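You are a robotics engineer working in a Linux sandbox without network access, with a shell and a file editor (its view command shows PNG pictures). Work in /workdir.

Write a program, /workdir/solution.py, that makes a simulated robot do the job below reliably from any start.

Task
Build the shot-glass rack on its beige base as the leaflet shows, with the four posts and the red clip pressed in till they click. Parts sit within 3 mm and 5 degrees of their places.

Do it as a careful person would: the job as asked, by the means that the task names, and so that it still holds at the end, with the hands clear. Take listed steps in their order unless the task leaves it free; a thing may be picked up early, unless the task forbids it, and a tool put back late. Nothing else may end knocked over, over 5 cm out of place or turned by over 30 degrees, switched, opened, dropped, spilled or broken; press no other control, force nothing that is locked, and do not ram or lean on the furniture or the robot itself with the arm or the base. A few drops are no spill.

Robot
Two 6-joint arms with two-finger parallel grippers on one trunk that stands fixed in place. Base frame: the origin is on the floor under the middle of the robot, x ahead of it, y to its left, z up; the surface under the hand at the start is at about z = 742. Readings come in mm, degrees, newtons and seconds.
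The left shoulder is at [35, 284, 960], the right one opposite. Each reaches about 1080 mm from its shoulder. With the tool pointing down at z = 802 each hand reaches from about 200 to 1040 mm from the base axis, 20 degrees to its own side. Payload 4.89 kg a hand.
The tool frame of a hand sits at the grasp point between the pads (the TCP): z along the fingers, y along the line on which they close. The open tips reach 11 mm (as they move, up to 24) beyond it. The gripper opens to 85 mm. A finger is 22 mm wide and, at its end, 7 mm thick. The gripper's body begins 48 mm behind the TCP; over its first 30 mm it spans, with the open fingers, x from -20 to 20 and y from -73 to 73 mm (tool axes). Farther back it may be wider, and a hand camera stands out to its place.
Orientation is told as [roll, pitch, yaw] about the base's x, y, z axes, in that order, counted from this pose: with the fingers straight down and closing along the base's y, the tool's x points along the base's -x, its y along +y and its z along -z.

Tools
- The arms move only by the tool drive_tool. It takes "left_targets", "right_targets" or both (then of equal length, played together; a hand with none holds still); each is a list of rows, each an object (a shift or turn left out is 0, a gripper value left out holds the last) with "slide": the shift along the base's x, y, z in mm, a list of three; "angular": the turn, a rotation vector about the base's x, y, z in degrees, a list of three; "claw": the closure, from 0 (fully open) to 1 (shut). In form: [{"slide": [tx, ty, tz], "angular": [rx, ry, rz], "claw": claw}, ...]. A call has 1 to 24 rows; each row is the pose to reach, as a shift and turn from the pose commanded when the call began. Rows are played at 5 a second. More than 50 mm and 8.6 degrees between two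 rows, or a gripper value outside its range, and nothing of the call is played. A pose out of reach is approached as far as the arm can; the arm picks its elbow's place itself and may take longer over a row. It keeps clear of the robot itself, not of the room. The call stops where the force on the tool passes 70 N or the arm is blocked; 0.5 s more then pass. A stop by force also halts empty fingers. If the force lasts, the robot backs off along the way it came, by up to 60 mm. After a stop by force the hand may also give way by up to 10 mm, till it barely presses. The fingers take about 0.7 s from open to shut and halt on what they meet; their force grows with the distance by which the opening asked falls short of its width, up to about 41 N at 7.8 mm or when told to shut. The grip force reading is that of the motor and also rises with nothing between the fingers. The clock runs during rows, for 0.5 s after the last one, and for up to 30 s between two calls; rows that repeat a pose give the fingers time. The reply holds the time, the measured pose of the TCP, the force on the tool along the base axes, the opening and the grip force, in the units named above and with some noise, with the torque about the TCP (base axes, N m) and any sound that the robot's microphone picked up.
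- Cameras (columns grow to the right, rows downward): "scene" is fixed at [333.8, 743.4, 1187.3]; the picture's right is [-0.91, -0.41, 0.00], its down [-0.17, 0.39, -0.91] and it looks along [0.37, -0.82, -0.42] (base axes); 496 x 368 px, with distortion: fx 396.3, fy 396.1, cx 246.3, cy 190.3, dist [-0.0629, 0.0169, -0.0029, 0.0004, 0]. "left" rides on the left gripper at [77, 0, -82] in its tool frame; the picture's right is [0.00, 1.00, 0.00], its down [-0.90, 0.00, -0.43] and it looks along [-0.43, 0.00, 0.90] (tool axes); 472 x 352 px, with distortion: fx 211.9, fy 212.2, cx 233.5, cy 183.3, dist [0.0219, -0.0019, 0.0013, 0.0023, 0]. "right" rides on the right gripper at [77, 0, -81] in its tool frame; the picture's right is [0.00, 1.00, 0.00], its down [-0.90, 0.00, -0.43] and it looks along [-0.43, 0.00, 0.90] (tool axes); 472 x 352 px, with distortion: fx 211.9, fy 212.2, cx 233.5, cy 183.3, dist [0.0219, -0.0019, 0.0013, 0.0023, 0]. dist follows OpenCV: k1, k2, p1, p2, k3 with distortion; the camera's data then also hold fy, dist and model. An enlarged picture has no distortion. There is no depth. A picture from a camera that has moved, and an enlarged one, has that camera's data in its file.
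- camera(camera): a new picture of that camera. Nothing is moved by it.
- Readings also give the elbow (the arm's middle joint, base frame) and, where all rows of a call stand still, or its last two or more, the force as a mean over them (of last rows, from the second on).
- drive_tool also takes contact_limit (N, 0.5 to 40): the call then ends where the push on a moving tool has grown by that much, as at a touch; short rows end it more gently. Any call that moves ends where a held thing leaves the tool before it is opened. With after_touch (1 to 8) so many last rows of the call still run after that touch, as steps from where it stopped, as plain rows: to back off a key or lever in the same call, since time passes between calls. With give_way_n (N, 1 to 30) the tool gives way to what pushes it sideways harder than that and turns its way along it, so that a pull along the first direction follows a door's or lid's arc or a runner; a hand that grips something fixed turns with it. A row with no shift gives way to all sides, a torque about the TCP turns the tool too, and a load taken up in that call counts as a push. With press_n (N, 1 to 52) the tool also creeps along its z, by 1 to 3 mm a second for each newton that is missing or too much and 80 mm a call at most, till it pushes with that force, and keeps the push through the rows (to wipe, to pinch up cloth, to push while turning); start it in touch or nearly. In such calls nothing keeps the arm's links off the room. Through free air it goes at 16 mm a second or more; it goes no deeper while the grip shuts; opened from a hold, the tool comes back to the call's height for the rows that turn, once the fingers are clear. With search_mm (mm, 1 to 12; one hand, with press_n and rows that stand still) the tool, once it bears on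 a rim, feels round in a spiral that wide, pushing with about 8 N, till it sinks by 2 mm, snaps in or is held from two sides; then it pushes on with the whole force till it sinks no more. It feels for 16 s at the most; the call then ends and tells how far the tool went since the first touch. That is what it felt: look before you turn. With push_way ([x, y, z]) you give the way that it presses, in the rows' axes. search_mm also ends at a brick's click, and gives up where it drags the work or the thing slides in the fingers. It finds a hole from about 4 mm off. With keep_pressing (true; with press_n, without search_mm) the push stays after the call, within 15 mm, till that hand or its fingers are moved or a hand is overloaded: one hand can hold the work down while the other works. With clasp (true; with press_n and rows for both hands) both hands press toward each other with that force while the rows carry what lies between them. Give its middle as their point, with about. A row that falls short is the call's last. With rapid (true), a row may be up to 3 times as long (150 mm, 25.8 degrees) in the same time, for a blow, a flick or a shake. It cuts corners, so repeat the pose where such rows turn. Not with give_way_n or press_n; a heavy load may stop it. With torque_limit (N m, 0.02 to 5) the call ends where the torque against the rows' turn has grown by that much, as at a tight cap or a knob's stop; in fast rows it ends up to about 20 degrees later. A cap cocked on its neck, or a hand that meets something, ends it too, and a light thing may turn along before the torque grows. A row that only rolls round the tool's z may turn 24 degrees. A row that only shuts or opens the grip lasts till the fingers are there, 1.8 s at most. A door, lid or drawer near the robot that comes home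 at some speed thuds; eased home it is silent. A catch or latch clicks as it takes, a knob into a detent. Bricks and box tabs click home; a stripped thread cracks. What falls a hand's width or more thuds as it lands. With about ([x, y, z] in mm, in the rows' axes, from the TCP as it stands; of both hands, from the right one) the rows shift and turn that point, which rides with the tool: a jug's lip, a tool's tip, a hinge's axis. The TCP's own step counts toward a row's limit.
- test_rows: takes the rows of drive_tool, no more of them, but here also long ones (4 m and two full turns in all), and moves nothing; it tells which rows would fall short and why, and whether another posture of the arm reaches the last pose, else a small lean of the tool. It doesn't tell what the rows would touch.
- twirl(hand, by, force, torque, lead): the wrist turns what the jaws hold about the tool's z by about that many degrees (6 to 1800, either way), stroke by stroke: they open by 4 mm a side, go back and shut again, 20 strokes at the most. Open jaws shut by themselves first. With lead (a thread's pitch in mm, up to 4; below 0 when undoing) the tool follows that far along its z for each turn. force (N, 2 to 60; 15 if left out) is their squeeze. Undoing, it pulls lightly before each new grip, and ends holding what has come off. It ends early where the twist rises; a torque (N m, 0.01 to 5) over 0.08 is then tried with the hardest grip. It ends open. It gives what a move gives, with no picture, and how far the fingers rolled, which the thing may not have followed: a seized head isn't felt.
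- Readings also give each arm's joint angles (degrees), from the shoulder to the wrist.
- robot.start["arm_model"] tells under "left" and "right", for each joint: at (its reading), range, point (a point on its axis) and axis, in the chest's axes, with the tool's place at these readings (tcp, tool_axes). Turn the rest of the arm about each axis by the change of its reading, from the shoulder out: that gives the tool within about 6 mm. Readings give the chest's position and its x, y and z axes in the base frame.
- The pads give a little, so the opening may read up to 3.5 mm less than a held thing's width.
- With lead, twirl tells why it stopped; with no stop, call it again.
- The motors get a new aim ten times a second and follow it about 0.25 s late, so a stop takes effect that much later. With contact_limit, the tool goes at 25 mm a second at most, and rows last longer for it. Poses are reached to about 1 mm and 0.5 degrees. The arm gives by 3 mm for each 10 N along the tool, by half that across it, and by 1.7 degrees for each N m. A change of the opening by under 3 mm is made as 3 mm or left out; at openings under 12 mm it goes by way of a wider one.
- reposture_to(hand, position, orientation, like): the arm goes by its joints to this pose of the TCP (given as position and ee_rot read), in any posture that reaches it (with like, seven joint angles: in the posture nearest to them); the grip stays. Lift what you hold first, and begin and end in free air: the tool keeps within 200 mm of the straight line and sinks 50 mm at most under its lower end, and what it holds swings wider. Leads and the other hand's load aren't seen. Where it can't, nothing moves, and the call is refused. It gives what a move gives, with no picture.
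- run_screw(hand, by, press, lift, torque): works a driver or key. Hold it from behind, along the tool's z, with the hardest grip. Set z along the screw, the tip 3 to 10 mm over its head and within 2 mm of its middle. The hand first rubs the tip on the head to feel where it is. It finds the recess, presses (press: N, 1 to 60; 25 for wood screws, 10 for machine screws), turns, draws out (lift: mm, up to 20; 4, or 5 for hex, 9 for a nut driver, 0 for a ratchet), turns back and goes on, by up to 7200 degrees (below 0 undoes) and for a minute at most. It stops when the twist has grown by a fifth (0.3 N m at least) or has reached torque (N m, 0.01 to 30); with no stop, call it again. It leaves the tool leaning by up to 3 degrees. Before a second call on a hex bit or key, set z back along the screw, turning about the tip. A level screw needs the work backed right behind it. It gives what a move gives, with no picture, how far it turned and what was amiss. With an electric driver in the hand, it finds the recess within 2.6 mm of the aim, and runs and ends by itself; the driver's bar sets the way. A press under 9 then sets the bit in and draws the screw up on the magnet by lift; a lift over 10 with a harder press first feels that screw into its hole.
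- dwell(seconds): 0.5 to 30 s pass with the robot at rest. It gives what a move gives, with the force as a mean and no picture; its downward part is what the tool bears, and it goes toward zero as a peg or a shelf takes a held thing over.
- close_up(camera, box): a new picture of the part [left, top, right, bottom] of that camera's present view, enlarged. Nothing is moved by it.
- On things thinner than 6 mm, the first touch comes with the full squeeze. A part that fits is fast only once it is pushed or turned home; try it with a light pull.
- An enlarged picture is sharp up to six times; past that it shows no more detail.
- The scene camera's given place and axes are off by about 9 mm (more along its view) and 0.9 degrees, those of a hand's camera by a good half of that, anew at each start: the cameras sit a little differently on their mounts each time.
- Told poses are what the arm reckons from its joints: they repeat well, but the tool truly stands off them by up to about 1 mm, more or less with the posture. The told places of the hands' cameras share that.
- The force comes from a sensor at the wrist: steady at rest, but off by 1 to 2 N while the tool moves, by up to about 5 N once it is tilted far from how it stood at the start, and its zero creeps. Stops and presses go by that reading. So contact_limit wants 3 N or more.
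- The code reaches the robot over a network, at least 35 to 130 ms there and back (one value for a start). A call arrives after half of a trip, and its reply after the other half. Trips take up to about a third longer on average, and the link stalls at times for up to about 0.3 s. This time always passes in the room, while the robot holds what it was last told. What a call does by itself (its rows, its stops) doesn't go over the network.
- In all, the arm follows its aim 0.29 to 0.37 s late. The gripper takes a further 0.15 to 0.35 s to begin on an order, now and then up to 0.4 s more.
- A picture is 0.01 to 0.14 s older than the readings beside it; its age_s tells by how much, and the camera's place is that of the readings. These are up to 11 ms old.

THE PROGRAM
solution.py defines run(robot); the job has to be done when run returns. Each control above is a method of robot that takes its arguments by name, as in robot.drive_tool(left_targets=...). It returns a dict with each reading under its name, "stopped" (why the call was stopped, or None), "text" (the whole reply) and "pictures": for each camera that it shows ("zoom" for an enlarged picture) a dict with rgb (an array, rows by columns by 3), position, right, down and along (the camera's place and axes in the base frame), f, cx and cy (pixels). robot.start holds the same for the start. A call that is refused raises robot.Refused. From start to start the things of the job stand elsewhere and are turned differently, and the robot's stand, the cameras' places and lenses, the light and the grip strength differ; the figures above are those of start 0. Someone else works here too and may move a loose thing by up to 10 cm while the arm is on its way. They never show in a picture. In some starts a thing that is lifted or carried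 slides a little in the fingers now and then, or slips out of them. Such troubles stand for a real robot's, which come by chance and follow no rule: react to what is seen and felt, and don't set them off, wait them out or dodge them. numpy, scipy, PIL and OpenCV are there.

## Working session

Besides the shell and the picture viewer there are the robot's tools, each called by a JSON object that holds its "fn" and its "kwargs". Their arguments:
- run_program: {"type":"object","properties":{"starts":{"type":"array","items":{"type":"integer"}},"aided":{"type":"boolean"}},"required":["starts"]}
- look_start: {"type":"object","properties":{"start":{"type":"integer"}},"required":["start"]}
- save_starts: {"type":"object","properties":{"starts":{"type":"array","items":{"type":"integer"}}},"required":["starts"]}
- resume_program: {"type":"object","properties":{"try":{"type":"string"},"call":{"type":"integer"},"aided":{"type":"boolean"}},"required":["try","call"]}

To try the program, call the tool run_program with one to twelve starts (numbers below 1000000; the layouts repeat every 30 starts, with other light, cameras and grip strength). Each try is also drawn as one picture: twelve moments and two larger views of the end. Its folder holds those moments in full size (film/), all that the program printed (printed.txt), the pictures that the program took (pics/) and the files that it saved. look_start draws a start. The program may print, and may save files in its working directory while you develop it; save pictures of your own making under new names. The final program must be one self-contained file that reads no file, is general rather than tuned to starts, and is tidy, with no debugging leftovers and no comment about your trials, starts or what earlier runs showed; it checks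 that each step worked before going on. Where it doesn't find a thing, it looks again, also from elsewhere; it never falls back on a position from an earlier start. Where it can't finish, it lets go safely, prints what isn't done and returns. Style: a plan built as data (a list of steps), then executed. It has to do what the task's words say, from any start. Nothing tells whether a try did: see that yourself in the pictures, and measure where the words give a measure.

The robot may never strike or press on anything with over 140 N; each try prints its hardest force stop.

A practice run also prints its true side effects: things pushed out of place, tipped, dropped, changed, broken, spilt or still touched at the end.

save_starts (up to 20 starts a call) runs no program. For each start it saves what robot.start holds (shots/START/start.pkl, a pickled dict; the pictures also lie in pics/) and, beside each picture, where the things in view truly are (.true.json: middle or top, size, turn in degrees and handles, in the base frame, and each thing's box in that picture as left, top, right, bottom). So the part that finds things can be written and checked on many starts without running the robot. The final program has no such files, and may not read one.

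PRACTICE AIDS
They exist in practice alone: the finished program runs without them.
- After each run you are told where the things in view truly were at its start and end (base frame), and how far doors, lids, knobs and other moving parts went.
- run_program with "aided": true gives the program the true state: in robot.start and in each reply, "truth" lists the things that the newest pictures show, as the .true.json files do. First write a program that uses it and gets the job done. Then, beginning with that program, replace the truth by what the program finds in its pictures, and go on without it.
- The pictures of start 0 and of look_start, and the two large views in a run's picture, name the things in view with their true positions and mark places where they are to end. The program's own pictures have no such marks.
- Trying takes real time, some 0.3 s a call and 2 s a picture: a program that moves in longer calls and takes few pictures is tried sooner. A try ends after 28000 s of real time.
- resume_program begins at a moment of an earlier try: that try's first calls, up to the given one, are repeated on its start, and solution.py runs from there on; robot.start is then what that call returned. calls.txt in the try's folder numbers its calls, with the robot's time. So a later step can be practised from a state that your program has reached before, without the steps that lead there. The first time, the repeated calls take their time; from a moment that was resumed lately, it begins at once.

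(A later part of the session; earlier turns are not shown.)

```bash
cd /workdir && f() { awk -v a=$2 -v b=$3 '{n=substr($2,2)+0; if(n>=a && n<=b) print}' runs/014_start$1/log.txt | grep -E "TROUBLE|drag| base \[|pick post q|route post|lost post" | sed -E 's/ (dhol|llea|lrai|srai|psta) [^;]*;//g' | cut -c1-170; }; echo 10; f 10 336 470; echo 17; f 17 230 345; echo 18; f 18 235 395; echo 2; f 2 316 520; echo 19; f 19 271 310
```

```text
10
  596 #337   route post [828.  146.2 750.4] 0.69 22.2 left10 w8 open15 >> left0
  596 #337 drag 
  665 #368 base [643.6  50.9 740.4] 0.62 ppos 42 (835 508); phol 76 (791 90);
  665 #368   route post [835.3 508.1 750.4] 0.42 33.9 left20 w11 open23 > right0
  705 #373   fit081 pick post q 0.34 [ 1.9 13.7 -0.  -0.  -0.  -4.7]
  712 #376 TROUBLE the jaws did not close on the post
  779 #410 lost post False [835.3 508.1 750.4] 0.42 [-0.  1. -0.] []
  779 #410 base [644.5  51.4 740.4] 0.65 ppos 27 (792 159); phol 81 (791 90);
  787 #414   fit082 pick post q 0.38 [-27.4   3.7   0.    0.    0.    0. ]
  794 #417 TROUBLE the jaws did not close on the post
  861 #451 lost post True [828.4 161.2 748.8] 0.64 [-1.  0. -0.] [([829.0, 160.0, 751.0], 90, 2.0)]
  861 #451 base [644.4  51.1 740.4] 0.54 ppos 64 (828 161); phol 82 (791 90);
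  861 #451   route post [828.4 161.2 748.8] 0.64 17.1 left10 w11 open18 > right0
  894 #455   fit083 pick post q 0.61 [-1.5 -0.6  0.   0.   0.  -0.1]
17
  395 #231   route post [570.1  12.5 751.3] 0.84 6.1 right0 w20 open32 > left0
  395 #231   route post [747.4  -3.9 751.3] 0.82 6.1 right0 w20 open32 > left0
  395 #231   route post [665.    6.9 751.3] 0.79 6.9 right0 w20 open32 > left0
  395 #231   route post [735.9  70.9 751.3] 0.78 34.2 right12 w20 open32 > left0
  395 #231 drag 
  465 #263 base [569.9 154.6 741.4] 0.65 ppos 71 (666 7); ppos 69 (570 12); ppos 69 (747 -5); ppos 42 (742 74); phol 81 (742 175);
  465 #263   route post [666.    7.2 751.3] 0.71 6.7 right0 w20 open32 > left0
  465 #263   route post [569.7  11.9 751.3] 0.69 6.1 right0 w20 open32 > left0
  465 #263   route post [747.3  -4.5 751.3] 0.69 6.1 right0 w20 open32 > left0
  465 #263   route post [741.7  74.4 751.3] 0.42 19.4 left0 w8 open20 >> left0
  465 #263 drag 
  525 #293 base [568.9 153.3 741.4] 0.58 ppos 81 (665 8); ppos 78 (746 -4); ppos 70 (736 57); ppos 64 (569 12); phol 73 (742 175);
  525 #293   route post [665.1   7.8 751.3] 0.81 7.2 right0 w20 open32 > left0
  525 #293   route post [746.3  -3.9 751.3] 0.78 6.1 right0 w20 open32 > left0
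  525 #293   route post [736.4  57.4 751.3] 0.70 8.9 right0 w20 open32 > left0
  525 #293   route post [568.8  12.3 751.3] 0.64 6.1 right0 w20 open32 > left0
  565 #298   fit058 pick post q 0.86 [-0.2  0.3  0.  -0.   0.   0. ]
  620 #331   route post [665.1   7.8 751.3] 0.81 6.8 right0 w20 open32 > left0
  620 #331   route post [746.3  -3.9 751.3] 0.78 5.9 right0 w20 open32 > left0
  620 #331   route post [568.8  12.3 751.3] 0.64 5.9 right0 w20 open32 > left0
  629 #336   fit066 pick post q 0.75 [-0.1  0.3  0.   0.   0.  -0.1]
  635 #339 TROUBLE the jaws did not close on the post
18
  402 #236   route post [809.2 236.2 750.7] 0.79 6.5 left0 w20 open32 > right0
  402 #236   route post [ 764.8 -193.   750.7] 0.77 6.5 right0 w20 open32 > left0
  402 #236   route post [ 778.4 -343.2  750.7] 0.72 6.4 right0 w20 open32 > left0
  402 #236   route post [779.5  81.7 750.7] 0.68 15.2 left0 w8 open20 >> left0
  402 #236 drag 
  469 #268 base [601.1 -65.5 740.9] 0.68 ppos 78 (765 -193); ppos 75 (782 95); ppos 72 (810 236); ppos 64 (778 -343); phol 81 (794 -26);
  469 #268   route post [ 764.6 -192.9  750.7] 0.78 6.5 right0 w20 open32 > left0
  469 #268   route post [782.   95.2 750.7] 0.75 11.2 left0 w11 open23 > right0
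  469 #268   route post [810.  236.  750.7] 0.72 6.5 left0 w20 open32 > right0
  469 #268   route post [ 778.4 -343.3  750.7] 0.64 6.4 right0 w20 open32 > left0
  507 #273   fit061 pick post q 0.72 [ 1.1 -0.3  0.  -0.   0.   0. ]
  561 #306   route post [ 764.6 -192.9  750.7] 0.78 6.9 right0 w20 open32 > left0
  561 #306   route post [810.  236.  750.7] 0.72 6.2 left0 w20 open32 > right0
  561 #306   route post [ 778.4 -343.3  750.7] 0.64 6.7 right0 w20 open32 > left0
  571 #311   fit069 pick post q 0.75 [-0.7 -0.5  0.   0.   0.  -0.1]
  628 #345   route post [810.  236.  750.7] 0.72 6.3 left0 w20 open32 > right0
  628 #345   route post [ 778.4 -343.3  750.7] 0.64 7.1 right0 w20 open32 > left0
  640 #350   fit077 pick post q 0.87 [0.2 0.5 0.  0.  0.  0. ]
  694 #383   route post [ 778.4 -343.3  750.7] 0.64 6.3 right0 w20 open32 > left0
  705 #388   fit085 pick post q 0.84 [-0.6  0.5  0.   0.   0.  -0. ]
  711 #391 TROUBLE the jaws did not close on the post
2
  547 #317   route post [812.9 403.5 750.5] 0.71 9.1 left10 w20 open32 > right0
  547 #317   route post [787.6 291.8 750.5] 0.53 11.1 left24 w20 open32 > right0
  547 #317 drag 
  605 #348 base [553.4 108.7 740.7] 0.51 ppos 35 (771 634); ppos 27 (817 407); phol 81 (743 176);
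  605 #348   route post [771.1 633.8 750.5] 0.35 33.6 left10 w11 open23 > right0
  605 #348   route post [817.  407.4 750.5] 0.27 8.2 left0 w20 open32 > right0
  643 #353   fit077 pick post q 0.42 [-1.   1.3  0.   0.   0.  -6.4]
  647 #355 TROUBLE the fingers met something on their way to the post
  712 #389 lost post True [815.6 419.8 749. ] 0.85 [-1.  0. -0.] [([816.0, 419.0, 750.0], 90, 80.0)]
  712 #389 base [554.4 108.9 740.7] 0.59 ppos 35 (748 251); ppos 85 (816 420); phol 73 (743 176);
  712 #389   route post [815.6 419.8 749. ] 0.85 7.3 left0 w20 open32 > right0
  712 #389 drag 
  797 #427 lost post False [815.6 419.8 749. ] 0.85 [-1.  0. -0.] [([815.0, 416.0, 750.0], 90, 80.0)]
  797 #427 base [554.2 108.  740.7] 0.68 ppos 71 (816 417); ppos 25 (748 249); phol 82 (743 177);
  797 #427   route post [815.7 416.8 749. ] 0.71 7.3 left0 w20 open32 > right0
  805 #431   fit078 pick post q 0.40 [24.5 -6.  -0.  -0.   0.  -0. ]
  812 #434 TROUBLE the jaws did not close on the post
  879 #468 lost post True [787.7 292.1 748.4] 0.60 [-1.  -0.  -0.1] [([788.0, 291.0, 751.0], 93, 25.0)]
  879 #468 base [553.4 108.9 740.5] 0.51 ppos 62 (815 416); ppos 60 (788 292); phol 81 (743 176);
  879 #468   route post [787.7 292.1 748.4] 0.60 11.0 left20 w20 open32 > right0
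  879 #468 drag 
  962 #506 lost post False [787.7 292.1 748.4] 0.60 [-1.  -0.  -0.1] [([779.0, 288.0, 752.0], 90, 22.0)]
  962 #506 base [554.4 109.  740.5] 0.57 ppos 72 (816 417); ppos 69 (779 289); phol 74 (743 176);
  962 #506   route post [816.1 417.1 749. ] 0.72 7.3 left0 w20 open32 > right0
  962 #506   route post [778.9 289.4 750.5] 0.69 7.9 left12 w20 open32 > right0
  971 #510   fit079 pick post q 0.88 [ 0.9  0.6 -0.  -0.   0.   0.1]
19
  456 #272   route post [ 620.5 -180.   751.2] 0.92 6.2 left0 w20 open32 > right0
  456 #272   route post [ 736.8 -184.2  751.2] 0.87 6.6 right0 w20 open32 > left0
  456 #272   route post [ 528.9 -187.6  751.2] 0.82 6.2 right0 w20 open32 > left0
  456 #272   route post [ 694.8 -119.9  751.2] 0.75 17.2 right10 w8 open20 >> right0
  456 #272 drag 
  518 #304 base [529.1 -25.  741.2] 0.60 ppos 83 (736 -184); ppos 69 (684 -111); ppos 66 (529 -188); ppos 52 (621 -180); phol 82 (743 -25);
  518 #304   route post [ 736.4 -184.3  751.2] 0.83 6.6 right0 w20 open32 > left0
  518 #304   route post [ 684.2 -111.2  751.2] 0.69 7.6 left0 w20 open32 > right0
  518 #304   route post [ 528.5 -187.6  751.2] 0.66 6.2 right0 w20 open32 > left0
  518 #304   route post [ 620.5 -179.9  751.2] 0.52 6.2 left0 w20 open32 > right0
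  555 #309   fit065 pick post q 0.76 [ 0.3  0.1  0.   0.   0.  -0.3]
```

```bash
cd /workdir && wc -l src/*.py && cat dev/build.sh
```

```text
   66 src/a_geometry.py
  317 src/b_shapes.py
  509 src/c_vision.py
  188 src/d_arms.py
  242 src/e_grasps.py
  404 src/f_builder.py
   21 src/g_plan.py
 1747 total
#!/bin/bash
# build.sh [extra files...]  -> solution.py
cd /workdir; cat src/[a-y]_*.py "$@" > solution.py
```

```bash
cd /workdir && cat src/a_geometry.py src/b_shapes.py
```

```text
"""Builds the shot-glass rack in the leaflet's order: dividers, clip, posts, rails.

Parts are found by fitting their known edges to the hand cameras' pictures. The cameras are
first calibrated on the rack's base. A part that lies on its side is passed to the other hand
to get it upright. Poses are 4 x 4 matrices; units are mm, degrees and newtons.
"""
import functools
import itertools
import re
from collections import namedtuple

import cv2
import numpy as np
from numpy.linalg import inv, norm
from scipy.optimize import least_squares
from scipy.spatial.distance import cdist
from scipy.spatial.transform import Rotation


class Trouble(Exception):
    """A step did not work out."""


# ---------------------------------------------------------------- rigid motions

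def pose(xyz=(0, 0, 0), rpy=(0, 0, 0)):
    T = np.eye(4)
    T[:3, :3] = Rotation.from_euler("xyz", rpy, degrees=True).as_matrix()
    T[:3, 3] = xyz
    return T


def turn(roll=0, pitch=0, yaw=0):
    return pose(rpy=(roll, pitch, yaw))


def from_vector(v):
    """The pose for a shift and a rotation vector."""
    T = np.eye(4)
    T[:3, :3] = Rotation.from_rotvec(v[3:], degrees=True).as_matrix()
    T[:3, 3] = v[:3]
    return T


def difference(T, T0):
    """The shift and rotation vector that lead from T0 to T."""
    rotation = Rotation.from_matrix(T[:3, :3] @ T0[:3, :3].T)
    return np.r_[T[:3, 3] - T0[:3, 3], rotation.as_rotvec(degrees=True)]


def apply(T, points):
    return np.asarray(points, float) @ T[:3, :3].T + T[:3, 3]


def raised(T, height):
    return pose((0, 0, height)) @ T


def unit(v):
    return v / np.maximum(norm(v, axis=-1, keepdims=True), 1e-9)


def wrap(degrees):
    return (degrees + 180) % 360 - 180


# ---------------------------------------------------------------- shapes

# A mark is a sample of an edge: point, tangent, normal of its face (0: any) and the side on
# which that face lies (1: left of the tangent, -1: right of it, 0: not used).

def line(a, b, count, normal=(0, 0, 0), side=0):
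    a, b = np.array(a, float), np.array(b, float)
    return [np.r_[a + (b - a) * t, unit(b - a), normal, side]
            for t in (np.arange(count) + 0.5) / count]


def rectangle(centre, size, counts, side=1):
    """The rim of a level face (side 1) or of a hole in one (side -1)."""
    marks = []
    for k, (out_x, out_y) in enumerate([(0, -1), (1, 0), (0, 1), (-1, 0)]):
        middle = np.add(centre, (out_x * size[0] / 2, out_y * size[1] / 2, 0))
        half = 0.42 * size[k % 2] * np.array([-out_y, out_x, 0])
        marks += line(middle - half, middle + half, counts[k % 2], (0, 0, 1), side)
    return marks


def ring(centre, radius, count, normal=(0, 0, 1), side=-1):
    angles = np.arange(count) * 2 * np.pi / count
    return [np.r_[np.add(centre, (radius * c, radius * s, 0)), -s, c, 0, normal, side]
            for c, s in zip(np.cos(angles), np.sin(angles))]


def carried(T, marks):
    """The marks, moved by T."""
    marks = np.array(marks)
    marks[:, :9] = (marks[:, :9].reshape(-1, 3, 3) @ T[:3, :3].T).reshape(-1, 9)
    marks[:, :3] += T[:3, 3]
    return marks


def box(x, y, z):
    return np.sort([x, y, z], axis=1).T.astype(float)


def box_edges(corners, count):
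    marks = []
    for axis, i, j in itertools.product(range(3), (0, 1), (0, 1)):
        ends = np.zeros((2, 3))
        ends[:, axis] = corners[:, axis] + (1.5, -1.5)
        ends[:, axis - 1], ends[:, axis - 2] = corners[i, axis - 1], corners[j, axis - 2]
        marks += line(ends[0], ends[1], count)
    return marks


class Shape:
    """A solid made of boxes and of rods (radius, z0, z1) about its z axis."""

    def __init__(self, boxes=(), rods=(), marks=(), spots=(), colour="grey", axis=0):
        self.boxes = np.reshape(boxes, (-1, 2, 3))
        self.rods = rods
        self.marks = np.reshape(marks, (-1, 10))
        self.spots = np.reshape(spots, (-1, 3))
        self.colour = colour
        self.axis = axis
        round_bounds = [box((-r, r), (-r, r), (z0, z1)) for r, z0, z1 in rods]
        self.bounds = np.reshape([*self.boxes, *round_bounds], (-1, 2, 3))
        self.low, self.high = self.bounds.min((0, 1)), self.bounds.max((0, 1))
        self.middle = (self.low + self.high) / 2
        self.radius = norm(self.high - self.middle)

    def marks_from(self, eye):
        """The marks, with the outlines that the rods show to this eye."""
        marks = [self.marks]
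        for r, z0, z1 in self.rods:
            spread = np.arccos(min(1, r / max(np.hypot(eye[0], eye[1]), 1e-9)))
            for angle in np.arctan2(eye[1], eye[0]) + np.array([spread, -spread]):
                x, y = r * np.cos(angle), r * np.sin(angle)
                marks += line((x, y, z0 + 1), (x, y, z1 - 1), int((z1 - z0) / 3))
        return np.vstack(marks)

    def hides(self, points, eye, grow=-0.15):
        """Which of the points the solid hides from the eye, all in its own frame."""
        rays = eye - points
        rays[np.abs(rays) < 1e-6] = 1e-6
        a = (self.boxes[:, :1] - grow - points) / rays
        b = (self.boxes[:, 1:] + grow - points) / rays
        enter, leave = np.minimum(a, b).max(2), np.maximum(a, b).min(2)
        hidden = (np.maximum(enter, 0) < np.minimum(leave, 1)).any(0)
        for r, z0, z1 in self.rods:
            level = (rays[:, :2] ** 2).sum(1)
            nearest = -(points[:, :2] * rays[:, :2]).sum(1) / level
            square = nearest ** 2 - ((points[:, :2] ** 2).sum(1) - (r + grow) ** 2) / level
            half = np.sqrt(np.maximum(square, 0))
            a, b = (np.array([[z0 - grow], [z1 + grow]]) - points[:, 2]) / rays[:, 2]
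            enter = np.maximum(nearest - half, np.minimum(a, b))
            leave = np.minimum(nearest + half, np.maximum(a, b))
            hidden |= np.maximum(enter, 0) < np.minimum(leave, 1)
        return hidden

    def distance(self, points):
        """From each point to the solid; below zero inside it."""
        def outside(excess):
            return norm(np.maximum(excess, 0), axis=-1) + np.minimum(excess.max(-1), 0)

        found = list(outside(np.maximum(self.boxes[:, :1] - points, points - self.boxes[:, 1:])))
        for r, z0, z1 in self.rods:
            height = np.maximum(z0 - points[:, 2], points[:, 2] - z1)
            found.append(outside(np.c_[norm(points[:, :2], axis=1) - r, height]))
        return np.min(found, axis=0)

    def skin(self):
        """Points that cover the surface."""
        points = []
        for low, high in self.boxes:
            counts = np.clip(np.ceil((high - low) / 7), 1, 4 + (high - low) // 25).astype(int) + 1
            grid = np.array(list(itertools.product(*map(np.linspace, low, high, counts))))
            points.extend(grid[((grid == low) | (grid == high)).any(1)])
        for r, z0, z1 in self.rods:
            points += [mark[:3] for z in np.linspace(z0, z1, 4) for mark in ring((0, 0, z), r, 10)]
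        return np.array(points)

    def clearance(self, T, other, other_T, enough=30):
        """The gap between this solid at pose T and another, as far as it is less than enough."""
        relative = inv(other_T) @ T
        if norm(apply(relative, self.middle) - other.middle) > self.radius + other.radius + enough:
            return enough
        points = apply(relative, self.skin)
        points = points[((points > other.low - enough) & (points < other.high + enough)).all(1)]
        if not len(points):
            return enough
        return min(enough, other.distance(points).min(),
                   self.distance(apply(inv(relative), other.skin)).min())


CORNERS = [(x, y) for x in (-117, 117) for y in (-95, 95)]


def base_shape():
    boxes = [box((-20, 20), (-112, -90), (0, 20)), box((-11, 11), (-104.5, -99.5), (20, 33)),
             box((-108, 108), (-86, 86), (0, 6))]
    marks = rectangle((0, -101, 20), (40, 22), (10, 5))
    del marks[15:25]
    spots = [(x, -108, 18.5) for x in (-14, 0, 14)]
    for x, y in CORNERS:
        boxes.append(box((x - 11, x + 11), (y - 11, y + 11), (0, 42)))
        marks += rectangle((x, y, 42), (22, 22), (4, 4)) + ring((x, y, 42), 5.65, 12)
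        spots += [(x + dx, y + dy, 40.5) for dx in (-7, 7) for dy in (-7, 7)]
    for s in (-1, 1):
        boxes += [box((108 * s, 112 * s), (-84, 84), (0, 42)),
                  box((-106, 106), (86 * s, 90 * s), (0, 42))]
        spots += [(110 * s, t, 42) for t in (-66, -22, 22, 66)]
        spots += [(t, 88 * s, 42) for t in (-88, -44, 0, 44, 88)]
    marks += rectangle((0, 0, 42), (224, 180), (24, 20))
    marks += rectangle((0, 0, 42), (216, 172), (14, 12), -1)
    for x, y in itertools.product(range(-77, 78, 22), range(-55, 56, 22)):
        marks += rectangle((x, y, 6), (16, 16), (1, 1), -1)
    return Shape(boxes, marks=marks, spots=spots, colour="beige")


def divider_shape(length, notches, notches_up, colour):
    end = length / 2
    stops = [-end - 2.5, *notches, end + 2.5]
    teeth = [(a + 2.5, b - 2.5) for a, b in zip(stops, stops[1:])]
    whole = [(-end, end)]
    upper, lower = (teeth, whole) if notches_up else (whole, teeth)
    boxes, marks = [], []
    for spans, rim, inward in ((upper, 50, -1), (lower, 0, 1)):
        for a, b in spans:
            boxes += [box((a, b), (-2, 2), (25, rim + 3 * inward)),
                      box((a + 3, b - 3), (-2, 2), (25 + inward, rim))]
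            count = int((b - a) / 8)
            if rim:
                marks += rectangle(((a + b) / 2, 0, rim), (b - a - 4, 4), (count, 0))
            for s in (-1, 1):
                marks += line((a + 4, 2 * s, rim), (b - 4, 2 * s, rim), count // 2, (0, s, 0))
                for x, y in itertools.product((a, b), (-2, 2)):
                    marks += line((x, y, 25 - 3 * inward), (x, y, rim + 4 * inward), 4, (0, s, 0))
    for s in (-1, 1):
        for x, z, facing in ((end, 47, (-s, 0, 0.3)), (end - 2, 50, (-s, 0, -0.5)), (end, 3, (s, 0, 0.3))):
            marks += line((x * s, -1.2, z), (x * s, 1.2, z), 5, facing, s)
        for x, z in itertools.product(np.arange(notches[0] - 22, end, 44), (14, 36)):
            hole = carried(pose((x, 2 * s, z), (-90 * s, 0, 0)), ring((0, 0, 0), 5, 8))
            marks.extend(hole[hole[:, 2] > z - 1])
    spots = [(x, 0, 48) for a, b in teeth for x in (a + 7, b - 7)] + [(4.5 - end, 0, 48), (end - 4.5, 0, 48)]
    return Shape(boxes, marks=marks, spots=spots, colour=colour)


def rail_shape(length, lug_top, colour):
    hole, side = length / 2 - 11, int(colour != "grey")
    boxes = [box((11 - hole, hole - 11), (-11, 11), (0, 16))]
    marks = []
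    for T, top in ((pose(), lug_top), (pose((0, 0, 16), (180, 0, 0)), 24 - lug_top)):
        face = rectangle((0, 0, 16), (length - 44, 22), (24, 6 * (top < 16)), side)
        for s in (-1, 1):
            face += rectangle((s * hole, 0, top), (22, 22), (4, 0), side)
            face += line((s * length / 2, -9, top), (s * length / 2, 9, top), 6, (0, 0, 1), s * side)
            face += ring((s * hole, 0, top), 4.55, 14, side=-side)
        marks.extend(carried(T, face))
    for s in (-1, 1):
        boxes.append(box((s * hole - 11, s * hole + 11), (-11, 11), (lug_top - 8, lug_top)))
        for z in (0, 16):
            marks += line((15 - hole, 11 * s, z), (hole - 15, 11 * s, z), 8, (0, s, 0))
        for x, z in ((length / 2, lug_top), (hole - 11, 24 - lug_top)):
            for end in (-x, x):
                marks += line((end, 11 * s, z - 7), (end, 11 * s, z - 1), 3, (0, s, 0))
    spots = [(x, 0, 15) for x in np.linspace(20 - hole, hole - 20, 9)]
    return Shape(boxes, marks=marks, spots=spots, colour=colour)


def post_shape():
    marks = []
    for z, radius, count in [(0, 3.2, 10), (12, 10, 24), (52, 10, 24), (71, 2.2, 10)]:
        marks += ring((0, 0, z), radius, count, (0, 0, 0), 0)
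    return Shape(rods=[(5.5, 2.5, 12), (10, 12, 52), (4, 52, 69), (2.2, 0, 2.5), (2.2, 69, 71)],
                 marks=marks, spots=[(0, 0, z) for z in (20, 32, 44)], axis=2)


def clip_shape():
    block, fin = box((-17.4, 17.4), (-10, 10), (0, 16)), box((-16.6, 16.6), (-3, 3), (16, 37.5))
    spots = [(x, 0, z) for x in (-12, 0, 12) for z in (7, 20, 31)]
    return Shape([block, fin], marks=box_edges(block, 6) + box_edges(fin, 5), spots=spots,
                 colour="red")


def post_holder_shape():
    marks = rectangle((0, 0, 18.5), (186, 38), (16, 8), 1)
    return Shape([box((-93, 93), (-19, 19), (0, 18.5))], marks=marks,
                 spots=[(x, 0, 18.5) for x in (-50, 0, 50)])


def divider_holder_shape():
    boxes, marks = [box((-74, 74), (-119.5, 119.5), (0, 5))], []
    for x in (-66, 66):
        boxes.append(box((x - 8, x + 8), (-119.5, 119.5), (5, 20)))
        for y in range(-85, 86, 34):
            marks += rectangle((x, y, 20), (16, 29), (1, 3))
        for y in (-112, 112):
            marks += rectangle((x, y, 20), (16, 15), (3, 2))
    for y in (-119.5, 119.5):
        marks += line((-55, y, 5), (55, y, 5), 6, (0, 0, 1))
    spots = [(x, y, 20) for x in (-66, 66) for y in range(-85, 86, 34)]
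    return Shape(boxes, marks=marks, spots=spots)


def pump_stand_shape():
    """The neighbouring job's stand, with the room that its pumps take."""
    return Shape([box((-87.5, 87.5), (-58, 58), (0, 26)), box((-75, 75), (-44, 44), (26, 135))],
                 marks=rectangle((0, 0, 26), (175, 116), (16, 12), 0),
                 spots=[(x, y, 26) for x in (-83, 83) for y in (-53, 53)])


def leaflet_shape():
    marks = []
    for y in (0, 8, 95, 182, 269, 297):
        marks += line((-200, y, 0), (200, y, 0), 16)
    for x in (-210, -201, -67, 67, 201, 210):
        marks += line((x, 8, 0), (x, 269, 0), 8)
    return Shape([box((-210, 210), (0, 297), (-60, 0))], marks=marks,
                 spots=[(x, 4, 0) for x in (-150, 0, 150)])


def fingertip(gap):
    """How far the fingertips reach beyond the TCP at this opening."""
    return -33 + np.sqrt(57 ** 2 - (gap / 2 - 5.4) ** 2)


@functools.cache
def gripper_shape(gap, whole=True):
    """The hand at this opening; if not whole, only what its own camera can see of it."""
    tip, half = fingertip(gap), gap / 2
    boxes = [box((-20, 20), (-42, 42), (-90, -46))]
    if whole:
        boxes += [box((-38, 38), (-38, 38), (-200, -88)), box((-55, -33), (-25, 25), (-122, -75)),
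                  box((38, 100), (-22, 22), (-116, -78)), box((-42, 42), (-42, 42), (-290, -190))]
    for s in (-1, 1):
        boxes += [box((-11, 11), (s * half, s * (half + 7)), (tip - 6, tip)),
                  box((-11, 11), (s * half, s * (half + 11.5)), (tip - 38, tip - 6)),
                  box((-14, 14), (s * half, s * (half + 32)), (tip - 54, tip - 38)),
                  box((-19, 19), (s * 5, s * (half * 0.55 + 50)), (-48, tip - 54)),
                  box((-19, 19), (s * 5, s * (half * 0.25 + 63)), (-76 - half * 0.4, -48))]
    return Shape(boxes)


# A way in which a thing can rest: its pose over the table, and the turns that are searched.
Rest = namedtuple("Rest", "pose yaws")
Kind = namedtuple("Kind", "shape rests count")
LEVEL = Rest(pose(), range(0, 180, 2))
IN_HOLDER = Rest(pose((0, 0, 5)), range(0, 180, 2))
KINDS = {
    "base": Kind(base_shape(), [Rest(pose(), range(0, 360, 2))], 1),
    "leaflet": Kind(leaflet_shape(), [Rest(pose((0, 0, 4), (60, 0, 0)), range(250, 290))], 1),
    "pump stand": Kind(pump_stand_shape(), [Rest(pose(), range(-20, 20, 2))], 1),
    "long divider": Kind(divider_shape(215, (-66, -22, 22, 66), True, "blue"), [IN_HOLDER], 3),
    "short divider": Kind(divider_shape(171, (-44, 0, 44), False, "green"), [IN_HOLDER], 4),
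    "divider holder": Kind(divider_holder_shape(), [LEVEL], 1),
    "long rail": Kind(rail_shape(256, 8, "beige"), [LEVEL], 2),
    "short rail": Kind(rail_shape(212, 16, "grey"), [LEVEL], 2),
    "clip": Kind(clip_shape(), [Rest(pose(), range(0, 180, 10)),
                                Rest(pose((0, 18, 10), (90, 0, 0)), range(0, 360, 10)),
                                Rest(pose((0, 17, 14.4), (107.7, 0, 0)), range(0, 360, 10))], 1),
    "post holder": Kind(post_holder_shape(), [LEVEL], 1),
    "post": Kind(post_shape(), [Rest(pose((0, 32, 10), (90, 0, 0)), range(0, 360, 6))], 4),
}
HOLDER_HOLES = [pose((x, 0, 6.5)) for x in (-75, -25, 25, 75)]




def fallen_rests(kind, tilted):
    """How a fallen part may lie on the table or on other things: level, or with one end up."""
    shape = KINDS[kind].shape
    rolls, pitches = {"divider": (range(0, 136, 15), (-16, -8, 8, 16)),
                      "rail": ((0, 45, 90, 135, 180), (-20, -10, -5, 5, 10, 20)),
                      "clip": ((0, 90, 108), (-45, 45, 90)),
                      "post": ((0,), (-90, -65, -40, -20, 20, 40, 65, 90))}[kind.split()[-1]]
    lying = turn(pitch=90 * (shape.axis == 2)) @ pose(-shape.middle)
    for roll, pitch in itertools.product(rolls, pitches if tilted else [0]):
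        T = turn(roll, pitch) @ lying
        for floor in (0, 18, 42, 56):
            yield Rest(raised(T, floor - apply(T, shape.skin)[:, 2].min()),
                       np.arange(0, 360, 360 / shape.radius))
```

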